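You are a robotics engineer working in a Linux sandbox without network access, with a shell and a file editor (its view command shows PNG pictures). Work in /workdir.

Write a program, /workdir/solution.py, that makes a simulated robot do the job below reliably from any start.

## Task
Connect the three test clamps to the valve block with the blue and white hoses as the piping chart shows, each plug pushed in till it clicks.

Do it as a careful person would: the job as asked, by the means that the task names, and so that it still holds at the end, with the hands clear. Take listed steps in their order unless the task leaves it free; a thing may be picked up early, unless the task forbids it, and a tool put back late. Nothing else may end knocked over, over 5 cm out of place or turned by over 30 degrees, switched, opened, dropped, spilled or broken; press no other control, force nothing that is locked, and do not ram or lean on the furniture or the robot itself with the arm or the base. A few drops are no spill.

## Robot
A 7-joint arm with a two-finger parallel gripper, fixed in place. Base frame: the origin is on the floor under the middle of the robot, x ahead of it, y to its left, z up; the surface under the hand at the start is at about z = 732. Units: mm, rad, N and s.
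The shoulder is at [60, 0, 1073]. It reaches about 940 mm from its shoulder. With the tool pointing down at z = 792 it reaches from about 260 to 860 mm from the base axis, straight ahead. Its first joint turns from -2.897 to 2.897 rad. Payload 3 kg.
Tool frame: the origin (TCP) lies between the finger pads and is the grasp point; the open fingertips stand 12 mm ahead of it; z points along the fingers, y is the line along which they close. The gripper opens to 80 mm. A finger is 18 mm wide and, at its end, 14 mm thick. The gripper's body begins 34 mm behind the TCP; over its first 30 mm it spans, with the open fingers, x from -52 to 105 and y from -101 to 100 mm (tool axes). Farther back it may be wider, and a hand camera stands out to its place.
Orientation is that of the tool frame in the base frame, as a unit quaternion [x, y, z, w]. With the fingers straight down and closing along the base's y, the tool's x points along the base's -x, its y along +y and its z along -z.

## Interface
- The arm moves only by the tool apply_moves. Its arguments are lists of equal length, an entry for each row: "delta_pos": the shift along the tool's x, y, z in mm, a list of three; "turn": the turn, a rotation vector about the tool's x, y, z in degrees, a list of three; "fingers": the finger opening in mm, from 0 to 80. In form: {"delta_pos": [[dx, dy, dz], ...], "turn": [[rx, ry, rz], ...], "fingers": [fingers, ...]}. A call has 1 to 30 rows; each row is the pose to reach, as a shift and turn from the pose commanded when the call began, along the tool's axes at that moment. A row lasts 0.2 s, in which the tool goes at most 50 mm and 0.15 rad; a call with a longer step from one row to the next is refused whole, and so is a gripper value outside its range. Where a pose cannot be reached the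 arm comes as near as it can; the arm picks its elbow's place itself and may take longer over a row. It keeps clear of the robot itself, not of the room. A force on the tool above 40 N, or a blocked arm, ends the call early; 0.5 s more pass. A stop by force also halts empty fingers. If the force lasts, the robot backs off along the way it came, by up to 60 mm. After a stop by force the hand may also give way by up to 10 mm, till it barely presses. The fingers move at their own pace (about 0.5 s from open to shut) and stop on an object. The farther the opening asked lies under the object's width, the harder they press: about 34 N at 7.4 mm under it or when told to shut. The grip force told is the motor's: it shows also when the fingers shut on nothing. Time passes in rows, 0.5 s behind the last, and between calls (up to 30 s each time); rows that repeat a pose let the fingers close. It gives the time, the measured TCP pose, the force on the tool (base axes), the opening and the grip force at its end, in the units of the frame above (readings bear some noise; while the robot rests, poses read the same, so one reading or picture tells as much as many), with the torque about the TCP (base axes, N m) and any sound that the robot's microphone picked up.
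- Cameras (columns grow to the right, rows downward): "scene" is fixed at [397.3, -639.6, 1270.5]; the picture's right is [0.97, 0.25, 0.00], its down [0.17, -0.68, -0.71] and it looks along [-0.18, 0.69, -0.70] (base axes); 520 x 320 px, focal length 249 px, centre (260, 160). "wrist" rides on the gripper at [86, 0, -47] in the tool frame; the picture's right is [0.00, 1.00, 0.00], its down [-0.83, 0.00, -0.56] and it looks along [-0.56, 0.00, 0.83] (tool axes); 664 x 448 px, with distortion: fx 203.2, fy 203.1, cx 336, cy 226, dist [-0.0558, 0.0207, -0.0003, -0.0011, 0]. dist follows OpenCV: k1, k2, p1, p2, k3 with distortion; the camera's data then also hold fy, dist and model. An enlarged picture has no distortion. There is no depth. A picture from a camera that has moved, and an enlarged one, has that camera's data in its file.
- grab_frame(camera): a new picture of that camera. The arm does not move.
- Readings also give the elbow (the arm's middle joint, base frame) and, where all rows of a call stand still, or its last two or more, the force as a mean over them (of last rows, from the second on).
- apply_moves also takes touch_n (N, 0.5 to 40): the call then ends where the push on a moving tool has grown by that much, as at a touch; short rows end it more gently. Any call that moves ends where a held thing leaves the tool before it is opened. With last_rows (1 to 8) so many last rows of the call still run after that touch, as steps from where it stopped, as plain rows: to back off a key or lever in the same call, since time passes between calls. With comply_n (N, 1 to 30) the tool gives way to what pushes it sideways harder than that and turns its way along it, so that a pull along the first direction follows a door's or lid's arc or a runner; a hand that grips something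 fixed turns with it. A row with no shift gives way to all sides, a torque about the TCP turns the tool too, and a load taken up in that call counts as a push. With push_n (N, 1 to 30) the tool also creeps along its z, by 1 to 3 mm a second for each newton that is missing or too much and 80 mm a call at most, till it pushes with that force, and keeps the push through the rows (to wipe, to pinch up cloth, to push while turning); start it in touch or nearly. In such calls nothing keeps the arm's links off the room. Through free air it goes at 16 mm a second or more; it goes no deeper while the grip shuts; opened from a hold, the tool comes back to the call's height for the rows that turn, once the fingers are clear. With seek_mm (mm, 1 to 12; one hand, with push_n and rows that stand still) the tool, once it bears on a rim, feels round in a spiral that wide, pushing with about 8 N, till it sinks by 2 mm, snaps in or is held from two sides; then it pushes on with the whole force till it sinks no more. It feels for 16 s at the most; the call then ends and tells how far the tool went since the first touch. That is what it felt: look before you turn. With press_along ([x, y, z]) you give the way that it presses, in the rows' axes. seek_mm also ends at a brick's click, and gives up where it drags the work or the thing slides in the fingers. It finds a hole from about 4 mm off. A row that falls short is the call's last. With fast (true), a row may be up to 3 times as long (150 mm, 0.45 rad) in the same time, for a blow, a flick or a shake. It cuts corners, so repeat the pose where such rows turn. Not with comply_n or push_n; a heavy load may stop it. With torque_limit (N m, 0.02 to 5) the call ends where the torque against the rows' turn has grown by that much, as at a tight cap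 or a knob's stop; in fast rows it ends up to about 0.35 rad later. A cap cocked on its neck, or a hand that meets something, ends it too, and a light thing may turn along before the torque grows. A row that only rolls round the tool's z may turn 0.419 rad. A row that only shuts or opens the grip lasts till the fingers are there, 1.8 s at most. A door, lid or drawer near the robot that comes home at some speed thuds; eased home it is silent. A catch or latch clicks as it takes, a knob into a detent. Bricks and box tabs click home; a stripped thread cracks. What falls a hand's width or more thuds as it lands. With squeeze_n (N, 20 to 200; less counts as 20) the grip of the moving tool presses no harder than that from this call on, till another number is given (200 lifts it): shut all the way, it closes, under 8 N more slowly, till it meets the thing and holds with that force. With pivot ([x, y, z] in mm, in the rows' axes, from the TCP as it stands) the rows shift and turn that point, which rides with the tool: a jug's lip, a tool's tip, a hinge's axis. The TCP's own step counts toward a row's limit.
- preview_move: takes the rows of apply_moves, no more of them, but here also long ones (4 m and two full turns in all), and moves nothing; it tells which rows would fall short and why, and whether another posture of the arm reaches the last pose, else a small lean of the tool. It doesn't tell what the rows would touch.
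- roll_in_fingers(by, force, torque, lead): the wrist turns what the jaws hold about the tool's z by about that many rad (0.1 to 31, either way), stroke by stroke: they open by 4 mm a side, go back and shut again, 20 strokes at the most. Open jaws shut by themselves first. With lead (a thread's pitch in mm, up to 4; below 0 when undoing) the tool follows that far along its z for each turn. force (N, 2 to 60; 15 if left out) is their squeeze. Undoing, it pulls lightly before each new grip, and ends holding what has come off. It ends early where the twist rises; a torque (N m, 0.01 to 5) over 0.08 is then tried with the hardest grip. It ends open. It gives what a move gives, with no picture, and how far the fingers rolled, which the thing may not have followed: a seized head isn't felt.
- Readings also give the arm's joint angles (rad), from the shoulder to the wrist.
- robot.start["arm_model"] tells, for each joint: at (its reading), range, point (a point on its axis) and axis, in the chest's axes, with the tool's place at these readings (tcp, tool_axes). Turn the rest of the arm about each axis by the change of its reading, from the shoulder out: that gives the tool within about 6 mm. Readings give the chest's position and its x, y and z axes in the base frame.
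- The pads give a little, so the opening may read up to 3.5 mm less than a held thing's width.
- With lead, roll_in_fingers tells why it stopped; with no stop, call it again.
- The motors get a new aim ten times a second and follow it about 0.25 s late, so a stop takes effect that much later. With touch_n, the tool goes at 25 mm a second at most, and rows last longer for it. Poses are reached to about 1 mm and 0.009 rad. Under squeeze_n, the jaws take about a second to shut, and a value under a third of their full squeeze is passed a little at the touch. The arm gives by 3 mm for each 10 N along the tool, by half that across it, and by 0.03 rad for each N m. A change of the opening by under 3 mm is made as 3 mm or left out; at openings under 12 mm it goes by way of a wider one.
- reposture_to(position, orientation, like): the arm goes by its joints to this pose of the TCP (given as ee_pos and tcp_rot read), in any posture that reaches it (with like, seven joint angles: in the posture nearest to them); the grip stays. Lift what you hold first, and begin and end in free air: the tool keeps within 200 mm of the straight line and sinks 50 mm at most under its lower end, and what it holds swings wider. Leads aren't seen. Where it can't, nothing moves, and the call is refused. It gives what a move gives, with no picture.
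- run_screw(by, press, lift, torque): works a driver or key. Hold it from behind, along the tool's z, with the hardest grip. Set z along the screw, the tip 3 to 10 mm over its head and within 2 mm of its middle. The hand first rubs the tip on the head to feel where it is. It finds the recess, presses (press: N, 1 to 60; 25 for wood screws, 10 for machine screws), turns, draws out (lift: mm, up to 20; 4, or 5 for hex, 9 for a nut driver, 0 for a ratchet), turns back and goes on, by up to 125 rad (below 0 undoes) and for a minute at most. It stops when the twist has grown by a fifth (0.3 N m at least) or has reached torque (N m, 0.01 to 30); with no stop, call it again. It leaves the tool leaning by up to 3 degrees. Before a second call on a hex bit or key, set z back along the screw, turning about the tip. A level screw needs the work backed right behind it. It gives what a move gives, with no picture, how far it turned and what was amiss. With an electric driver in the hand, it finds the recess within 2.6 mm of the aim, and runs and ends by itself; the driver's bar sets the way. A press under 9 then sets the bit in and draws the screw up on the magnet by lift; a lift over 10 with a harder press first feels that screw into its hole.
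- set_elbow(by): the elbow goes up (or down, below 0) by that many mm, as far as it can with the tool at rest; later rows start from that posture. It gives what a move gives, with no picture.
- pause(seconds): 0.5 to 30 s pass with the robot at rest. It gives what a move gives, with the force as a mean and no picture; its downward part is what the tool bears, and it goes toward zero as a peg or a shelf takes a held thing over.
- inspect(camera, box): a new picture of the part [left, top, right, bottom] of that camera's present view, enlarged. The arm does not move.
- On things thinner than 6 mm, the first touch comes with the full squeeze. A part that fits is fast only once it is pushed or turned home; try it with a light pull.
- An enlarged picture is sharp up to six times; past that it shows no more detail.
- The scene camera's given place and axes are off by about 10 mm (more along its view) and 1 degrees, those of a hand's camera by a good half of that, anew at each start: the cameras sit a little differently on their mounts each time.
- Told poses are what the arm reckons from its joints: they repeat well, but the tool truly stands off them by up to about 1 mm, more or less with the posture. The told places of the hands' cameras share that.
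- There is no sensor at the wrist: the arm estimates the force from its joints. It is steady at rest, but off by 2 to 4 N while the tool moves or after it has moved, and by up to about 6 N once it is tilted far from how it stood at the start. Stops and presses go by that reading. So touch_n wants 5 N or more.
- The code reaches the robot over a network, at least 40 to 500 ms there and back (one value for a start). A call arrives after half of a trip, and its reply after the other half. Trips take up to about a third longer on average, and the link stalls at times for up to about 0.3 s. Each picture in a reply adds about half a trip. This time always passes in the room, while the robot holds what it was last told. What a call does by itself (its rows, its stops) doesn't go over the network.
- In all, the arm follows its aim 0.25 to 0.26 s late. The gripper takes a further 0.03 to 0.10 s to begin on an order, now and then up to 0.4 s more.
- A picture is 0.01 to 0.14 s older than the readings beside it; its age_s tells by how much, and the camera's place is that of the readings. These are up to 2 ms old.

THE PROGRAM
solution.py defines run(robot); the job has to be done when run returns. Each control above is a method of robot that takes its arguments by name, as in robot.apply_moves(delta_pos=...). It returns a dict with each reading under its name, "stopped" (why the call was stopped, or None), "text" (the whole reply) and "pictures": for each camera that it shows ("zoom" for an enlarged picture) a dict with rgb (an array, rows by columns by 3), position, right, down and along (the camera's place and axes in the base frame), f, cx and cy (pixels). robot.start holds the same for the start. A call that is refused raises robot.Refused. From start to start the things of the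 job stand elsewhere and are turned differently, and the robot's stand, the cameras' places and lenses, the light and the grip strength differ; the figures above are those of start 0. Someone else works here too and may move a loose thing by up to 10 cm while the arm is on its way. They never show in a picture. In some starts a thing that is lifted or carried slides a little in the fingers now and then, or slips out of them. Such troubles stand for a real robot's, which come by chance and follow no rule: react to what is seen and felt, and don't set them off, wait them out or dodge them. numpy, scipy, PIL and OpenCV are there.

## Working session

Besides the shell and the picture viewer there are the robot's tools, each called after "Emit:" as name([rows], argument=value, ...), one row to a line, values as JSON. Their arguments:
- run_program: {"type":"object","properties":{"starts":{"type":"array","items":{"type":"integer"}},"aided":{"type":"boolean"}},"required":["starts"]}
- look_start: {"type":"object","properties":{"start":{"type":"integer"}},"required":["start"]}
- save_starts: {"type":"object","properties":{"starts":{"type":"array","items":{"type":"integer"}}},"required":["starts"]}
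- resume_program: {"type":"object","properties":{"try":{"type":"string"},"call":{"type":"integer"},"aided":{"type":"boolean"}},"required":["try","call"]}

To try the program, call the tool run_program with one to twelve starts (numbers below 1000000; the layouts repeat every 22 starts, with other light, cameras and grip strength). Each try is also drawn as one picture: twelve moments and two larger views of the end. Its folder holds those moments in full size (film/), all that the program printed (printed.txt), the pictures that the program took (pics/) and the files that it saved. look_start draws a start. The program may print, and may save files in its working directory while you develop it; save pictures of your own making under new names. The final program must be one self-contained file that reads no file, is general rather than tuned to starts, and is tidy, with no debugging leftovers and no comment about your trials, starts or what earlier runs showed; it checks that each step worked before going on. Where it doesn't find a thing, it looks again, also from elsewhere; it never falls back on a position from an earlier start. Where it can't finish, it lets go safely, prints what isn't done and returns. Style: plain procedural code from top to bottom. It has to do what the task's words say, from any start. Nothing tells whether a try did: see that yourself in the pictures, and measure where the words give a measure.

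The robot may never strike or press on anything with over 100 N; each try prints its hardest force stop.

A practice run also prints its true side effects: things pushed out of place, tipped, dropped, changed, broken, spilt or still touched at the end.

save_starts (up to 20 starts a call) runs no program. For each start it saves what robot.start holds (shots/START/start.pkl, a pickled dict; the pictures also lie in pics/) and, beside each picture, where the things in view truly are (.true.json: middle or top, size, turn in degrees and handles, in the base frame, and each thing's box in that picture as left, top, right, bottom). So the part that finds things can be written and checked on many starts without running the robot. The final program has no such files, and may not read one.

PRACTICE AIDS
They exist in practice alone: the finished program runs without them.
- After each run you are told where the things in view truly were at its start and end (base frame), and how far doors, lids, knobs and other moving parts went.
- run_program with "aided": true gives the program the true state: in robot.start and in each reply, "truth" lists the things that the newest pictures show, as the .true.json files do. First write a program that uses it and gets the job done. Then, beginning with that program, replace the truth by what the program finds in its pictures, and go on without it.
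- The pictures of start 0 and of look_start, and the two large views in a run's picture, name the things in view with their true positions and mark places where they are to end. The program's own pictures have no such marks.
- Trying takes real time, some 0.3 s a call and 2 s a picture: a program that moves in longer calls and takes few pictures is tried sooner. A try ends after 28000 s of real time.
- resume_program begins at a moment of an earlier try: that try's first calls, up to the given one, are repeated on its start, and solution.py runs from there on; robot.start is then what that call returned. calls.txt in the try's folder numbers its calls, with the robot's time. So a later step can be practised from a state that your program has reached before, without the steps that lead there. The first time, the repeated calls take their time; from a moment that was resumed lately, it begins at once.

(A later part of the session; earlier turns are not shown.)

Emit:
run_program(starts=[334,335,339,349,336,342,344,345,347,343,332,337])

```text
start 334: the program ran to its end; ended at 1018 s after 351 calls; force stops 1, the hardest at 40 N; side effects: none; picture: runs/041_start334/film.png
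truly, at the start (base frame, mm): blue test hose middle [420.0, 295.0, 724.0]; blue hose plug middle [531.0, 320.0, 728.0], turned -178.0 degrees; blue hose plug middle [532.0, 278.0, 728.0], turned -178.0 degrees; blue test hose middle [282.0, 491.0, 724.0]; blue hose plug middle [396.0, 483.0, 728.0], turned 165.0 degrees; blue hose plug middle [385.0, 442.0, 728.0], turned 165.0 degrees; blue test hose middle [394.0, -277.0, 724.0]; blue hose plug middle [507.0, -263.0, 728.0], turned 177.0 degrees; blue hose plug middle [505.0, -305.0, 728.0], turned 177.0 degrees; white test hose middle [493.0, 380.0, 724.0]; white hose plug middle [607.0, 384.0, 728.0], turned 171.0 degrees; white hose plug middle [600.0, 342.0, 728.0], turned 171.0 degrees; white test hose middle [317.0, -169.0, 724.0]; white hose plug middle [434.0, -177.0, 728.0], turned 152.0 degrees; white hose plug middle [414.0, -213.0, 728.0], turned 151.0 degrees; white test hose middle [390.0, -410.0, 724.0]
truly, at the end (base frame, mm): blue test hose middle [379.0, 178.0, 834.0]; blue hose plug middle [472.0, 174.0, 783.0], turned -44.0 degrees; blue hose plug middle [338.0, 74.0, 794.0], turned -37.0 degrees; blue test hose middle [443.0, 165.0, 845.0]; blue hose plug middle [338.0, 192.0, 794.0], turned -117.0 degrees; blue hose plug middle [472.0, 74.0, 783.0], turned -27.0 degrees; blue test hose middle [397.0, 3.0, 865.0]; blue hose plug middle [338.0, -44.0, 794.0], turned -76.0 degrees; blue hose plug middle [472.0, -26.0, 783.0], turned 76.0 degrees; white test hose middle [399.0, 76.0, 885.0]; white hose plug middle [472.0, 126.0, 783.0], turned -113.0 degrees; white hose plug middle [338.0, 26.0, 794.0], turned -100.0 degrees; white test hose middle [407.0, -99.0, 877.0]; white hose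 plug middle [338.0, -92.0, 794.0], turned -41.0 degrees; white hose plug middle [472.0, -74.0, 783.0], turned -95.0 degrees; white test hose middle [418.0, 107.0, 883.0]
3B to Z IN: the fingers did not close on a hose; trying again
3B to Z IN: the plug slipped out; trying again
All six hoses are connected.

start 335: the program ran to its end; ended at 1166 s after 464 calls; force stops 1, the hardest at 40 N; side effects: none; picture: runs/041_start335/film.png
truly, at the start (base frame, mm): blue test hose middle [523.0, 298.0, 724.0]; blue hose plug middle [577.0, 259.0, 728.0], turned -161.0 degrees; blue hose plug middle [587.0, 218.0, 728.0], turned -168.0 degrees; blue test hose middle [362.0, 516.0, 724.0]; blue hose plug middle [468.0, 557.0, 728.0], turned -170.0 degrees; blue hose plug middle [475.0, 515.0, 728.0], turned -171.0 degrees; blue test hose middle [344.0, -205.0, 724.0]; blue hose plug middle [457.0, -208.0, 728.0], turned 168.0 degrees; blue hose plug middle [449.0, -249.0, 728.0], turned 168.0 degrees; white test hose middle [471.0, 469.0, 724.0]; white hose plug middle [587.0, 451.0, 728.0], turned 142.0 degrees; white hose plug middle [561.0, 418.0, 728.0], turned 141.0 degrees; white test hose middle [474.0, -103.0, 724.0]; white hose plug middle [583.0, -76.0, 728.0], turned 152.0 degrees; white hose plug middle [562.0, -112.0, 728.0], turned 148.0 degrees; white test hose middle [326.0, -391.0, 724.0]
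truly, at the end (base frame, mm): blue test hose middle [427.0, 221.0, 835.0]; blue hose plug middle [338.0, 242.0, 794.0], turned -109.0 degrees; blue hose plug middle [472.0, 124.0, 783.0], turned 61.0 degrees; blue test hose middle [373.0, 232.0, 797.0]; blue hose plug middle [472.0, 224.0, 783.0], turned -45.0 degrees; blue hose plug middle [338.0, 123.0, 794.0], turned -53.0 degrees; blue test hose middle [415.0, 57.0, 876.0]; blue hose plug middle [338.0, 6.0, 794.0], turned -73.0 degrees; blue hose plug middle [472.0, 24.0, 783.0], turned 155.0 degrees; white test hose middle [426.0, 87.0, 818.0]; white hose plug middle [338.0, 76.0, 794.0], turned -66.0 degrees; white hose plug middle [472.0, 176.0, 783.0], turned -55.0 degrees; white test hose middle [410.0, 18.0, 850.0]; white hose plug middle [338.0, -42.0, 794.0], turned 106.0 degrees; white hose plug middle [472.0, -24.0, 783.0], turned -104.0 degrees; white test hose middle [407.0, 149.0, 887.0]
1B to Y IN: the plug is not where it was seen; trying again
2B to X IN: the plug was taken badly; trying again
2B to X IN: the plug slipped out; trying again
3B to Z IN: the plug slipped out; trying again
All six hoses are connected.

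start 339: the program ran to its end; ended at 1118 s after 406 calls; force stops 0; side effects: none; picture: runs/041_start339/film.png
truly, at the start (base frame, mm): blue test hose middle [424.0, 402.0, 724.0]; blue hose plug middle [537.0, 396.0, 728.0], turned 166.0 degrees; blue hose plug middle [527.0, 356.0, 728.0], turned 166.0 degrees; blue test hose middle [515.0, 527.0, 724.0]; blue hose plug middle [626.0, 528.0, 728.0], turned 175.0 degrees; blue hose plug middle [623.0, 487.0, 728.0], turned 175.0 degrees; blue test hose middle [317.0, -175.0, 724.0]; blue hose plug middle [429.0, -157.0, 728.0], turned 178.0 degrees; blue hose plug middle [428.0, -199.0, 728.0], turned 178.0 degrees; white test hose middle [412.0, 493.0, 724.0]; white hose plug middle [525.0, 485.0, 728.0], turned 165.0 degrees; white hose plug middle [514.0, 444.0, 728.0], turned 165.0 degrees; white test hose middle [373.0, -86.0, 724.0]; white hose plug middle [484.0, -67.0, 728.0], turned 179.0 degrees; white hose plug middle [484.0, -109.0, 728.0], turned 179.0 degrees; white test hose middle [444.0, -299.0, 724.0]
truly, at the end (base frame, mm): blue test hose middle [430.0, 261.0, 871.0]; blue hose plug middle [338.0, 292.0, 794.0], turned -109.0 degrees; blue hose plug middle [472.0, 174.0, 783.0], turned -113.0 degrees; blue test hose middle [422.0, 217.0, 879.0]; blue hose plug middle [472.0, 274.0, 783.0], turned -59.0 degrees; blue hose plug middle [338.0, 174.0, 794.0], turned -42.0 degrees; blue test hose middle [401.0, 95.0, 876.0]; blue hose plug middle [472.0, 74.0, 783.0], turned -1.0 degrees; blue hose plug middle [338.0, 56.0, 794.0], turned -31.0 degrees; white test hose middle [389.0, 221.0, 860.0]; white hose plug middle [338.0, 126.0, 794.0], turned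 -40.0 degrees; white hose plug middle [472.0, 226.0, 783.0], turned -104.0 degrees; white test hose middle [397.0, 208.0, 879.0]; white hose plug middle [472.0, 126.0, 783.0], turned 6.0 degrees; white hose plug middle [338.0, 244.0, 794.0], turned -113.0 degrees; white test hose middle [421.0, 33.0, 882.0]
1A to Y OUT: the plug was taken badly; trying again
All six hoses are connected.

start 349: the program ran to its end; ended at 1300 s after 516 calls; force stops 0; side effects: none; picture: runs/041_start349/film.png
truly, at the start (base frame, mm): blue test hose middle [527.0, 388.0, 727.0]; blue hose plug middle [639.0, 378.0, 728.0], turned 161.0 degrees; blue hose plug middle [626.0, 338.0, 728.0], turned 164.0 degrees; blue test hose middle [546.0, 507.0, 724.0]; blue hose plug middle [659.0, 517.0, 728.0], turned 174.0 degrees; blue hose plug middle [655.0, 475.0, 728.0], turned 174.0 degrees; blue test hose middle [537.0, -219.0, 724.0]; blue hose plug middle [635.0, -160.0, 728.0], turned -160.0 degrees; blue hose plug middle [649.0, -200.0, 728.0], turned -160.0 degrees; white test hose middle [398.0, 374.0, 724.0]; white hose plug middle [485.0, 447.0, 728.0], turned -151.0 degrees; white hose plug middle [505.0, 410.0, 728.0], turned -150.0 degrees; white test hose middle [349.0, -154.0, 724.0]; white hose plug middle [453.0, -108.0, 728.0], turned -167.0 degrees; white hose plug middle [463.0, -149.0, 728.0], turned -167.0 degrees; white test hose middle [593.0, -317.0, 724.0]
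truly, at the end (base frame, mm): blue test hose middle [432.0, 183.0, 866.0]; blue hose plug middle [522.0, 224.0, 783.0], turned -53.0 degrees; blue hose plug middle [388.0, 124.0, 794.0], turned -55.0 degrees; blue test hose middle [471.0, 203.0, 874.0]; blue hose plug middle [388.0, 242.0, 794.0], turned -117.0 degrees; blue hose plug middle [522.0, 124.0, 783.0], turned -165.0 degrees; blue test hose middle [453.0, 70.0, 862.0]; blue hose plug middle [388.0, 6.0, 794.0], turned 115.0 degrees; blue hose plug middle [522.0, 24.0, 783.0], turned -153.0 degrees; white test hose middle [446.0, 164.0, 878.0]; white hose plug middle [522.0, 176.0, 783.0], turned -70.0 degrees; white hose plug middle [388.0, 76.0, 794.0], turned -71.0 degrees; white test hose middle [478.0, -44.0, 882.0]; white hose plug middle [388.0, -42.0, 793.0], turned -30.0 degrees; white hose plug middle [522.0, -24.0, 783.0], turned -160.0 degrees; white test hose middle [462.0, 171.0, 880.0]
3A to Z OUT: the hose from port 3A could not be lifted out; trying again
3A to Z OUT: the plug was held up or lost on its way; trying again
All six hoses are connected.

start 336: the program ran to its end; ended at 2573 s after 971 calls; force stops 5, the hardest at 62 N; side effects: none; picture: runs/041_start336/film.png
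truly, at the start (base frame, mm): blue test hose middle [334.0, 274.0, 724.0]; blue hose plug middle [440.0, 313.0, 728.0], turned -170.0 degrees; blue hose plug middle [447.0, 272.0, 728.0], turned -170.0 degrees; blue test hose middle [514.0, 439.0, 724.0]; blue hose plug middle [621.0, 477.0, 728.0], turned -171.0 degrees; blue hose plug middle [628.0, 436.0, 728.0], turned -171.0 degrees; blue test hose middle [472.0, -237.0, 726.0]; blue hose plug middle [584.0, -246.0, 728.0], turned 163.0 degrees; blue hose plug middle [574.0, -287.0, 728.0], turned 166.0 degrees; white test hose middle [545.0, 361.0, 724.0]; white hose plug middle [659.0, 355.0, 728.0], turned 166.0 degrees; white hose plug middle [649.0, 314.0, 728.0], turned 166.0 degrees; white test hose middle [450.0, -174.0, 729.0]; white hose plug middle [562.0, -153.0, 728.0], turned 162.0 degrees; white hose plug middle [542.0, -190.0, 728.0], turned 147.0 degrees; white test hose middle [445.0, -412.0, 724.0]
truly, at the end (base frame, mm): blue test hose middle [462.0, 138.0, 788.0]; blue hose plug middle [388.0, 192.0, 794.0], turned -4.0 degrees; blue hose plug middle [522.0, 73.0, 783.0], turned -168.0 degrees; blue test hose middle [463.0, 95.0, 783.0]; blue hose plug middle [388.0, 74.0, 794.0], turned -59.0 degrees; blue hose plug middle [522.0, 174.0, 783.0], turned -45.0 degrees; blue test hose middle [464.0, -255.0, 724.0]; blue hose plug middle [576.0, -242.0, 728.0], turned 173.0 degrees; blue hose plug middle [575.0, -286.0, 728.0], turned 170.0 degrees; white test hose middle [522.0, 142.0, 768.0]; white hose plug middle [431.0, 161.0, 742.0], turned 13.0 degrees; white hose plug middle [439.0, 124.0, 741.0], turned -64.0 degrees; white test hose middle [415.0, 120.0, 841.0]; white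 hose plug middle [388.0, 26.0, 794.0], turned -70.0 degrees; white hose plug middle [522.0, 126.0, 784.0], turned -113.0 degrees; white test hose middle [477.0, 173.0, 776.0]
2B to X IN: the hand was held up on its way; trying again
1B to Y IN: the plug slipped out; trying again
2A to X OUT: the plug in port X OUT could not be gripped; trying again
2A to X OUT: the plug in port X OUT could not be gripped; trying again
2A to X OUT: the plug in port X OUT could not be gripped; trying again
2A to X OUT: the plug in port X OUT could not be gripped; trying again
2A to X OUT: the plug in port X OUT could not be gripped; trying again
2A to X OUT: the plug in port X OUT could not be gripped; trying again
2A to X OUT: the plug in port X OUT could not be gripped; trying again
2A to X OUT: the plug in port X OUT could not be gripped; trying again
2A to X OUT: the plug in port X OUT could not be gripped; trying again
2A to X OUT: the plug did not come out of port X OUT; trying again
2A to X OUT: the plug in port X OUT could not be gripped; trying again
2A to X OUT: the plug in port X OUT could not be gripped; trying again
2A to X OUT: the plug in port X OUT could not be gripped; trying again
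2B to X IN: the plug was held up or lost on its way; trying again
2B to X IN: the plug was held up or lost on its way; trying again
2B to X IN: the hose could not be moved aside; trying again
2B to X IN: the hose could not be moved aside; trying again
1B to Y IN: the plug did not come out of port 1B; trying again
1B to Y IN: the plug in port 1B could not be gripped; trying again
1B to Y IN: the plug in port 1B could not be gripped; trying again
1B to Y IN: the fingers did not close on a plug; trying again
1B to Y IN: the plug is not where it was seen; trying again
1B to Y IN: the hose from port 1B could not be lifted out; trying again
1B to Y IN: the plug is not where it was seen; trying again
1B to Y IN: the plug was held up or lost over port 1B; trying again
2B to X IN: no white hose was found that can be taken; trying again
Not connected: 2B to X IN, 3A to Z OUT, 3B to Z IN

start 342: the program ran to its end; ended at 1613 s after 645 calls; force stops 1, the hardest at 44 N; side effects: none; picture: runs/041_start342/film.png
truly, at the start (base frame, mm): blue test hose middle [438.0, 332.0, 724.0]; blue hose plug middle [487.0, 455.0, 729.0], turned -69.0 degrees; blue hose plug middle [565.0, 303.0, 728.0], turned -156.0 degrees; blue test hose middle [458.0, 491.0, 724.0]; blue hose plug middle [570.0, 514.0, 728.0], turned -179.0 degrees; blue hose plug middle [570.0, 472.0, 728.0], turned 179.0 degrees; blue test hose middle [520.0, -277.0, 724.0]; blue hose plug middle [616.0, -216.0, 728.0], turned -158.0 degrees; blue hose plug middle [632.0, -255.0, 728.0], turned -158.0 degrees; white test hose middle [560.0, 369.0, 724.0]; white hose plug middle [654.0, 432.0, 728.0], turned -157.0 degrees; white hose plug middle [671.0, 394.0, 728.0], turned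 -156.0 degrees; white test hose middle [373.0, -127.0, 724.0]; white hose plug middle [487.0, -127.0, 728.0], turned 169.0 degrees; white hose plug middle [479.0, -169.0, 728.0], turned 169.0 degrees; white test hose middle [415.0, -302.0, 726.0]
truly, at the end (base frame, mm): blue test hose middle [503.0, 141.0, 806.0]; blue hose plug middle [522.0, 224.0, 783.0], turned -119.0 degrees; blue hose plug middle [388.0, 124.0, 794.0], turned -92.0 degrees; blue test hose middle [479.0, 224.0, 860.0]; blue hose plug middle [388.0, 242.0, 794.0], turned 73.0 degrees; blue hose plug middle [522.0, 124.0, 783.0], turned -120.0 degrees; blue test hose middle [456.0, -20.0, 869.0]; blue hose plug middle [522.0, 24.0, 783.0], turned 76.0 degrees; blue hose plug middle [388.0, 6.0, 794.0], turned -19.0 degrees; white test hose middle [463.0, 174.0, 861.0]; white hose plug middle [522.0, 176.0, 783.0], turned 55.0 degrees; white hose plug middle [388.0, 76.0, 794.0], turned -64.0 degrees; white test hose middle [469.0, -26.0, 886.0]; white hose plug middle [388.0, -42.0, 794.0], turned -45.0 degrees; white hose plug middle [522.0, -24.0, 783.0], turned -102.0 degrees; white test hose middle [481.0, 174.0, 873.0]
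1B to Y IN: the plug slipped out over port 1B; trying again
1B to Y IN: the plug was held up or lost on its way; trying again
1B to Y IN: the plug slipped out; trying again
1B to Y IN: the plug is not where it was seen; trying again
1B to Y IN: the plug is not where it was seen; trying again
2A to X OUT: the fingers did not close on a hose; trying again
2A to X OUT: the plug did not click into port 2A; trying again
3A to Z OUT: the plug was taken badly; trying again
All six hoses are connected.

start 344: the program ran to its end; ended at 87 s after 44 calls; force stops 0; side effects: none; picture: runs/041_start344/film.png
truly, at the start (base frame, mm): blue test hose middle [477.0, 323.0, 724.0]; blue hose plug middle [579.0, 366.0, 728.0], turned -162.0 degrees; blue hose plug middle [592.0, 326.0, 728.0], turned -160.0 degrees; blue test hose middle [468.0, 505.0, 724.0]; blue hose plug middle [582.0, 499.0, 728.0], turned 166.0 degrees; blue hose plug middle [572.0, 458.0, 728.0], turned 166.0 degrees; blue test hose middle [428.0, -273.0, 726.0]; blue hose plug middle [515.0, -200.0, 728.0], turned -115.0 degrees; blue hose plug middle [536.0, -237.0, 728.0], turned -148.0 degrees; white test hose middle [546.0, 367.0, 725.0]; white hose plug middle [657.0, 375.0, 728.0], turned 178.0 degrees; white hose plug middle [656.0, 333.0, 728.0], turned 174.0 degrees; white test hose middle [573.0, -106.0, 725.0]; white hose plug middle [624.0, -16.0, 728.0], turned 176.0 degrees; white hose plug middle [610.0, -46.0, 728.0], turned 5.0 degrees; white test hose middle [392.0, -290.0, 727.0]
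truly, at the end (base frame, mm): blue test hose middle [477.0, 323.0, 724.0]; blue hose plug middle [579.0, 366.0, 728.0], turned -162.0 degrees; blue hose plug middle [592.0, 326.0, 728.0], turned -160.0 degrees; blue hose plug middle [582.0, 499.0, 728.0], turned 166.0 degrees; blue hose plug middle [572.0, 458.0, 728.0], turned 166.0 degrees; blue test hose middle [428.0, -273.0, 726.0]; blue hose plug middle [515.0, -200.0, 728.0], turned -115.0 degrees; blue hose plug middle [536.0, -237.0, 728.0], turned -148.0 degrees; white test hose middle [546.0, 367.0, 725.0]; white hose plug middle [657.0, 375.0, 728.0], turned 178.0 degrees; white hose plug middle [656.0, 333.0, 728.0], turned 174.0 degrees; white test hose middle [573.0, -106.0, 725.0]; white hose plug middle [624.0, -16.0, 728.0], turned 176.0 degrees; white hose plug middle [610.0, -46.0, 728.0], turned 5.0 degrees; white test hose middle [392.0, -290.0, 727.0]; white hose plug middle [505.0, -297.0, 728.0], turned -17.0 degrees
No hose is connected: the test plate was not found

start 345: the program ran to its end; ended at 1315 s after 503 calls; force stops 0; side effects: none; picture: runs/041_start345/film.png
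truly, at the start (base frame, mm): blue test hose middle [491.0, 209.0, 724.0]; blue hose plug middle [586.0, 234.0, 728.0], turned -136.0 degrees; blue hose plug middle [606.0, 197.0, 728.0], turned -156.0 degrees; blue test hose middle [490.0, 443.0, 724.0]; blue hose plug middle [602.0, 425.0, 728.0], turned 160.0 degrees; blue hose plug middle [588.0, 385.0, 728.0], turned 160.0 degrees; blue test hose middle [480.0, -284.0, 724.0]; blue hose plug middle [593.0, -278.0, 728.0], turned 172.0 degrees; blue hose plug middle [588.0, -320.0, 728.0], turned 172.0 degrees; white test hose middle [569.0, 258.0, 724.0]; white hose plug middle [662.0, 282.0, 728.0], turned -148.0 degrees; white hose plug middle [684.0, 246.0, 728.0], turned -148.0 degrees; white test hose middle [385.0, -292.0, 727.0]; white hose plug middle [484.0, -238.0, 728.0], turned 18.0 degrees; white hose plug middle [497.0, -278.0, 728.0], turned 17.0 degrees; white test hose middle [541.0, -450.0, 724.0]
truly, at the end (base frame, mm): blue test hose middle [490.0, 114.0, 854.0]; blue hose plug middle [388.0, 142.0, 794.0], turned -115.0 degrees; blue hose plug middle [522.0, 24.0, 783.0], turned -120.0 degrees; blue test hose middle [416.0, 125.0, 796.0]; blue hose plug middle [388.0, 24.0, 794.0], turned -50.0 degrees; blue hose plug middle [522.0, 124.0, 783.0], turned -111.0 degrees; blue test hose middle [460.0, -48.0, 885.0]; blue hose plug middle [522.0, -76.0, 783.0], turned -59.0 degrees; blue hose plug middle [388.0, -94.0, 794.0], turned -120.0 degrees; white test hose middle [504.0, -17.0, 832.0]; white hose plug middle [522.0, 75.0, 783.0], turned -121.0 degrees; white hose plug middle [389.0, -24.0, 794.0], turned -99.0 degrees; white test hose middle [459.0, -90.0, 882.0]; white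 hose plug middle [522.0, -124.0, 783.0], turned -31.0 degrees; white hose plug middle [388.0, -142.0, 794.0], turned -135.0 degrees; white test hose middle [466.0, 55.0, 843.0]
2B to X IN: the plug did not click into port X IN; trying again
2B to X IN: the fingers met something beside the plug; trying again
2B to X IN: the fingers did not close on a hose; trying again
All six hoses are connected.

start 347: the program ran to its end; ended at 1285 s after 482 calls; force stops 0; side effects: none; picture: runs/041_start347/film.png
truly, at the start (base frame, mm): blue test hose middle [449.0, 257.0, 724.0]; blue hose plug middle [557.0, 239.0, 728.0], turned 162.0 degrees; blue hose plug middle [550.0, 199.0, 728.0], turned 159.0 degrees; blue test hose middle [453.0, 388.0, 724.0]; blue hose plug middle [529.0, 475.0, 728.0], turned -142.0 degrees; blue hose plug middle [553.0, 441.0, 728.0], turned -144.0 degrees; blue test hose middle [572.0, -314.0, 724.0]; blue hose plug middle [671.0, -259.0, 728.0], turned -161.0 degrees; blue hose plug middle [684.0, -299.0, 728.0], turned -161.0 degrees; white test hose middle [454.0, 269.0, 729.0]; white hose plug middle [538.0, 334.0, 728.0], turned -74.0 degrees; white hose plug middle [576.0, 287.0, 728.0], turned 14.0 degrees; white test hose middle [427.0, -221.0, 724.0]; white hose plug middle [540.0, -200.0, 728.0], turned 176.0 degrees; white hose plug middle [537.0, -241.0, 728.0], turned 176.0 degrees; white test hose middle [493.0, -455.0, 724.0]
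truly, at the end (base frame, mm): blue test hose middle [487.0, 110.0, 864.0]; blue hose plug middle [388.0, 142.0, 794.0], turned -125.0 degrees; blue hose plug middle [522.0, 24.0, 783.0], turned -61.0 degrees; blue test hose middle [454.0, 100.0, 855.0]; blue hose plug middle [388.0, 24.0, 794.0], turned -57.0 degrees; blue hose plug middle [522.0, 124.0, 783.0], turned -114.0 degrees; blue test hose middle [452.0, -51.0, 871.0]; blue hose plug middle [522.0, -76.0, 783.0], turned 34.0 degrees; blue hose plug middle [388.0, -94.0, 794.0], turned -67.0 degrees; white test hose middle [418.0, 63.0, 862.0]; white hose plug middle [388.0, -23.0, 795.0], turned -34.0 degrees; white hose plug middle [521.0, 76.0, 783.0], turned -104.0 degrees; white test hose middle [453.0, -93.0, 883.0]; white hose plug middle [522.0, -124.0, 783.0], turned -69.0 degrees; white hose plug middle [388.0, -142.0, 794.0], turned -129.0 degrees; white test hose middle [461.0, 61.0, 883.0]
2B to X IN: the fingers met something beside the plug; trying again
All six hoses are connected.

start 343: the program ran to its end; ended at 1381 s after 519 calls; force stops 1, the hardest at 43 N; side effects: none; picture: runs/041_start343/film.png
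truly, at the start (base frame, mm): blue test hose middle [97.0, 640.0, 726.0]; blue hose plug middle [195.0, 687.0, 728.0], turned -165.0 degrees; blue hose plug middle [215.0, 652.0, 728.0], turned -162.0 degrees; blue test hose middle [-38.0, 737.0, 724.0]; blue hose plug middle [43.0, 816.0, 728.0], turned -146.0 degrees; blue hose plug middle [67.0, 781.0, 728.0], turned -146.0 degrees; blue test hose middle [488.0, 165.0, 724.0]; blue hose plug middle [558.0, 255.0, 728.0], turned -138.0 degrees; blue hose plug middle [586.0, 223.0, 728.0], turned -138.0 degrees; white test hose middle [75.0, 700.0, 726.0]; white hose plug middle [154.0, 783.0, 728.0], turned -143.0 degrees; white hose plug middle [176.0, 748.0, 728.0], turned 131.0 degrees; white test hose middle [421.0, 226.0, 724.0]; white hose plug middle [486.0, 319.0, 728.0], turned -136.0 degrees; white hose plug middle [516.0, 289.0, 728.0], turned -136.0 degrees; white test hose middle [618.0, 154.0, 724.0]
truly, at the end (base frame, mm): blue test hose middle [203.0, 526.0, 854.0]; blue hose plug middle [317.0, 492.0, 783.0], turned -59.0 degrees; blue hose plug middle [139.0, 481.0, 795.0], turned -77.0 degrees; blue test hose middle [177.0, 504.0, 842.0]; blue hose plug middle [246.0, 563.0, 783.0], turned -13.0 degrees; blue hose plug middle [222.0, 397.0, 794.0], turned -134.0 degrees; blue test hose middle [404.0, 319.0, 814.0]; blue hose plug middle [306.0, 314.0, 795.0], turned 124.0 degrees; blue hose plug middle [388.0, 421.0, 784.0], turned 146.0 degrees; white test hose middle [252.0, 436.0, 877.0]; white hose plug middle [280.0, 529.0, 783.0], turned -59.0 degrees; white hose plug middle [256.0, 363.0, 794.0], turned -32.0 degrees; white test hose middle [255.0, 477.0, 856.0]; white hose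 plug middle [351.0, 458.0, 783.0], turned -51.0 degrees; white hose plug middle [173.0, 447.0, 794.0], turned -71.0 degrees; white test hose middle [417.0, 317.0, 827.0]
2A to X OUT: the fingers met something beside the plug; trying again
3A to Z OUT: the plug was held up or lost on its way; trying again
3A to Z OUT: no blue hose was found that can be taken; trying again
3A to Z OUT: the plug was taken badly; trying again
3B to Z IN: the plug was held up or lost on its way; trying again
3B to Z IN: the fingers did not close on a plug; trying again
All six hoses are connected.

start 332: the program ran to its end; ended at 1060 s after 419 calls; force stops 0; side effects: none; picture: runs/041_start332/film.png
truly, at the start (base frame, mm): blue test hose middle [175.0, 673.0, 732.0]; blue hose plug middle [258.0, 747.0, 728.0], turned -149.0 degrees; blue hose plug middle [280.0, 711.0, 728.0], turned -150.0 degrees; blue test hose middle [152.0, 751.0, 724.0]; blue hose plug middle [227.0, 836.0, 728.0], turned -142.0 degrees; blue hose plug middle [253.0, 803.0, 728.0], turned -142.0 degrees; blue test hose middle [519.0, 193.0, 724.0]; blue hose plug middle [573.0, 293.0, 728.0], turned -129.0 degrees; blue hose plug middle [605.0, 267.0, 728.0], turned -130.0 degrees; white test hose middle [108.0, 609.0, 724.0]; white hose plug middle [166.0, 706.0, 728.0], turned -132.0 degrees; white hose plug middle [197.0, 678.0, 728.0], turned -131.0 degrees; white test hose middle [394.0, 218.0, 724.0]; white hose plug middle [481.0, 294.0, 728.0], turned -157.0 degrees; white hose plug middle [498.0, 255.0, 728.0], turned -157.0 degrees; white test hose middle [611.0, 225.0, 724.0]
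truly, at the end (base frame, mm): blue test hose middle [357.0, 366.0, 872.0]; blue hose plug middle [305.0, 314.0, 794.0], turned -46.0 degrees; blue hose plug middle [387.0, 421.0, 783.0], turned -51.0 degrees; blue test hose middle [214.0, 483.0, 796.0]; blue hose plug middle [222.0, 397.0, 794.0], turned 42.0 degrees; blue hose plug middle [246.0, 563.0, 783.0], turned -14.0 degrees; blue test hose middle [224.0, 536.0, 853.0]; blue hose plug middle [139.0, 481.0, 794.0], turned -68.0 degrees; blue hose plug middle [317.0, 492.0, 783.0], turned -69.0 degrees; white test hose middle [253.0, 470.0, 880.0]; white hose plug middle [173.0, 447.0, 794.0], turned -30.0 degrees; white hose plug middle [351.0, 458.0, 783.0], turned -82.0 degrees; white test hose middle [224.0, 457.0, 850.0]; white hose plug middle [256.0, 364.0, 794.0], turned -18.0 degrees; white hose plug middle [280.0, 529.0, 783.0], turned -14.0 degrees; white test hose middle [377.0, 356.0, 876.0]
3A to Z OUT: no blue hose was found that can be taken; trying again
All six hoses are connected.

start 337: the program ran to its end; ended at 68 s after 36 calls; force stops 0; side effects: none; picture: runs/041_start337/film.png
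truly, at the start (base frame, mm): blue test hose middle [212.0, 630.0, 732.0]; blue hose plug middle [319.0, 652.0, 728.0], turned -166.0 degrees; blue hose plug middle [326.0, 610.0, 728.0], turned -168.0 degrees; blue test hose middle [-103.0, 735.0, 724.0]; blue hose plug middle [-13.0, 805.0, 728.0], turned -153.0 degrees; blue hose plug middle [6.0, 768.0, 728.0], turned -153.0 degrees; blue test hose middle [502.0, 322.0, 724.0]; blue hose plug middle [545.0, 430.0, 728.0], turned -139.0 degrees; blue hose plug middle [573.0, 399.0, 728.0], turned -139.0 degrees; white test hose middle [135.0, 600.0, 724.0]; white hose plug middle [172.0, 707.0, 728.0], turned -120.0 degrees; white hose plug middle [208.0, 686.0, 728.0], turned -121.0 degrees; white test hose middle [355.0, 199.0, 724.0]; white hose plug middle [437.0, 282.0, 728.0], turned -170.0 degrees; white hose plug middle [447.0, 241.0, 728.0], turned -167.0 degrees; white test hose middle [610.0, 194.0, 724.0]
truly, at the end (base frame, mm): blue test hose middle [212.0, 630.0, 732.0]; blue hose plug middle [319.0, 652.0, 728.0], turned -166.0 degrees; blue hose plug middle [326.0, 610.0, 728.0], turned -168.0 degrees; blue test hose middle [-103.0, 735.0, 724.0]; blue hose plug middle [-13.0, 805.0, 728.0], turned -153.0 degrees; blue hose plug middle [6.0, 768.0, 728.0], turned -153.0 degrees; blue test hose middle [502.0, 322.0, 724.0]; blue hose plug middle [545.0, 430.0, 728.0], turned -139.0 degrees; blue hose plug middle [573.0, 399.0, 728.0], turned -139.0 degrees; white test hose middle [135.0, 600.0, 724.0]; white hose plug middle [172.0, 707.0, 728.0], turned -120.0 degrees; white hose plug middle [208.0, 686.0, 728.0], turned -121.0 degrees; white test hose middle [355.0, 199.0, 724.0];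 white hose plug middle [437.0, 282.0, 728.0], turned -170.0 degrees; white hose plug middle [447.0, 241.0, 728.0], turned -167.0 degrees; white test hose middle [610.0, 194.0, 724.0]
No hose is connected: the test plate was not found
```

```bash
cd /workdir; ls; wc -l src/*.py; ls runs | tail -15; cat runs/041_start344/log.txt | head -30; ls runs/041_start344; cat runs/041_start337/log.txt | head
```

```text
__pycache__
dev
mk.sh
pics
runs
shots
solution.py
src
start0
v
  152 src/a_base.py
   81 src/b_cam.py
   99 src/c_plate.py
   32 src/d_chart.py
  121 src/d_hose.py
   36 src/d_tip.py
   95 src/e_arm.py
  169 src/f_plan.py
  576 src/g_job.py
 1361 total
038_start241
039_start226
040_start226
041_start332
041_start334
041_start335
041_start336
041_start337
041_start339
041_start342
041_start343
041_start344
041_start345
041_start347
041_start349
send 6 t 1.8 to [ 454.77  212.28 1124.63  205.     22.      0.  ] err [0.23 0.52 0.17] F [-1.1 -1.5  2.1] w 28.6 q [ 0.59 -0.09 -0.11  1.99  0.02  1.62  0.05]  
picture 1
send 7 t 4.5 to [513.09  98.25 989.41 180.07  50.     0.  ] err [ 0.01 -0.05  0.09] F [-1.01 -2.2   3.32] w 28.6 q [ 0.38  0.41 -0.25  1.76  0.18  1.86  0.07]  
picture 2
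send 13 t 8.5 to [455.93  77.55 987.74 260.07  15.     0.  ] err [-0.53  0.35 -0.14] F [-0.35  0.04  1.09] w 28.6 q [ 0.47 -0.26 -0.19  2.56 -0.35  0.98 -0.89]  
picture 3
send 13 t 12.6 to [422.11  98.15 996.84 180.07   8.     0.  ] err [-0.01  0.05 -0.24] F [-0.3  -0.42  1.34] w 28.6 q [ 0.38 -0.35 -0.13  2.62 -0.01  1.    0.27]  
picture 4
send 13 t 16.7 to [456.27 118.5  987.74 100.07  15.     0.  ] err [ 0.23  0.1  -0.34] F [-1.01 -1.07  1.36] w 28.6 q [ 0.25 -0.28 -0.04  2.62  0.35  0.82  1.37]  
picture 5
send 12 t 20.5 to [ 501.87    0.2  1124.63  180.     22.      0.  ] err [ 0.03  0.1  -0.43] F [-0.4  0.2  1.1] w 28.6 q [ 0.25 -0.11 -0.24  2.01 -0.02  1.63  0.02]  
picture 6
send 7 t 23.1 to [511.85  88.4  989.41 180.02  50.     0.  ] err [0.15 0.4  0.19] F [-1.64 -2.56  3.57] w 28.6 q [ 0.34  0.39 -0.23  1.77  0.17  1.86  0.06]  
picture 7
send 13 t 26.9 to [454.67  67.74 987.74 260.02  15.     0.  ] err [-0.07  0.16  0.06] F [ 0.43 -0.82  1.28] w 28.6 q [ 0.44 -0.27 -0.18  2.58 -0.35  0.97 -0.91]  
picture 8
send 13 t 31.0 to [420.87  88.37 996.84 180.02   8.     0.  ] err [ 0.03 -0.37 -0.44] F [ 0.25 -1.61  0.24] w 28.6 q [ 0.31 -0.36 -0.08  2.63  0.    1.01  0.23]  
picture 9
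send 13 t 35.0 to [455.05 108.69 987.74 100.02  15.     0.  ] err [-0.25  0.11 -0.24] F [-1.38 -0.83  0.45] w 28.6 q [ 0.18 -0.29  0.01  2.62  0.36  0.84  1.33]  
picture 10
send 18 t 40.0 to [ 322.44  384.59 1124.63  230.     22.      0.  ] err [-0.14  0.51 -0.83] F [-0.8 -1.7  2.1] w 28.6 q [ 0.69 -0.04  0.26  1.93  0.04  1.63  0.07]  
picture 11
send 12 t 43.6 to [511.23 107.49 989.41 180.23  50.     0.  ] err [ 0.17 -0.39 -0.21] F [-0.88 -2.2   5.25] w 28.6 q [ 0.26  0.39 -0.1   1.76  0.16  1.85  0.12]  
picture 12
send 13 t 47.6 to [454.13  86.62 987.74 260.23  15.     0.  ] err [-0.43 -0.42 -0.14] F [0.7  0.6  0.13] w 28.6 q [ 0.4  -0.25 -0.1   2.56 -0.31  0.98 -0.9 ]  
picture 13
send 13 t 51.8 to [420.25 107.13 996.84 180.23   8.     0.  ] err [-0.35 -0.33 -0.54] F [-0.62 -1.14  2.09] w 28.6 q [ 0.28 -0.35 -0.01  2.62  0.04  1.    0.24]  
picture 14
send 13 t 55.9 to [454.35 127.57 987.74 100.23  15.     0.  ] err [-0.05 -0.27 -0.14] F [-3.22 -0.63  0.36] w 28.6 q [ 0.15 -0.28  0.08  2.62  0.39  0.83  1.35]  
picture 15
calls.txt
film
film.png
log.txt
n001.pkl
n002.pkl
n003.pkl
n004.pkl
n005.pkl
n006.pkl
n007.pkl
n008.pkl
n009.pkl
n010.pkl
n011.pkl
n012.pkl
n013.pkl
n014.pkl
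n015.pkl
n016.pkl
n017.pkl
n018.pkl
n019.pkl
n020.pkl
n021.pkl
n022.pkl
pics
printed.txt
solution.py
v001.pkl
v002.pkl
v003.pkl
v004.pkl
v005.pkl
v006.pkl
v007.pkl
v008.pkl
v009.pkl
v010.pkl
v011.pkl
v012.pkl
v013.pkl
v014.pkl
v015.pkl
v016.pkl
v017.pkl
v018.pkl
v019.pkl
v020.pkl
v021.pkl
v022.pkl
send 8 t 2.2 to [ 455.02  212.21 1124.34 -155.     22.      0.  ] err [-0.92 -0.51  0.66] F [-1.2  1.9  1.3] w 28.6 q [ 0.81 -0.1  -0.32  1.99 -0.    1.62  0.07]  
picture 1
send 10 t 5.2 to [ 318.39  457.64  989.05 -134.82   50.      0.  ] err [-0.69  0.06 -0.45] F [-3.46  4.25  1.67] w 28.6 q [ 1.05  0.59 -0.08  1.46  0.19  1.96  0.16]  
picture 2
adjust [10] [287.08 426.44 727.18  45.19] [-0. -0.  0.] [ 0.11  0.12 -0.03] rms 0.03641686930891657
send 13 t 8.9 to [295.99 406.7  989.64 -54.81  15.     0.  ] err [-0.39  0.1   0.46] F [-0.53  0.17  1.78] w 28.6 q [ 1.08 -0.06  0.04  2.34 -0.27  1.   -0.9 ]  
picture 3
send 13 t 12.6 to [ 257.84  397.04  998.78 -134.81    8.      0.  ] err [-0.04  0.06  0.32] F [-0.13  0.94 -0.46] w 28.6 q [ 1.1  -0.15 -0.01  2.41  0.05  1.01  0.28]  
picture 4
adjust [10, 9] [287.17 426.19 720.61  45.01] [0.03 1.84 6.32] [0.13 0.11 0.17] rms 0.09247063170872542
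```

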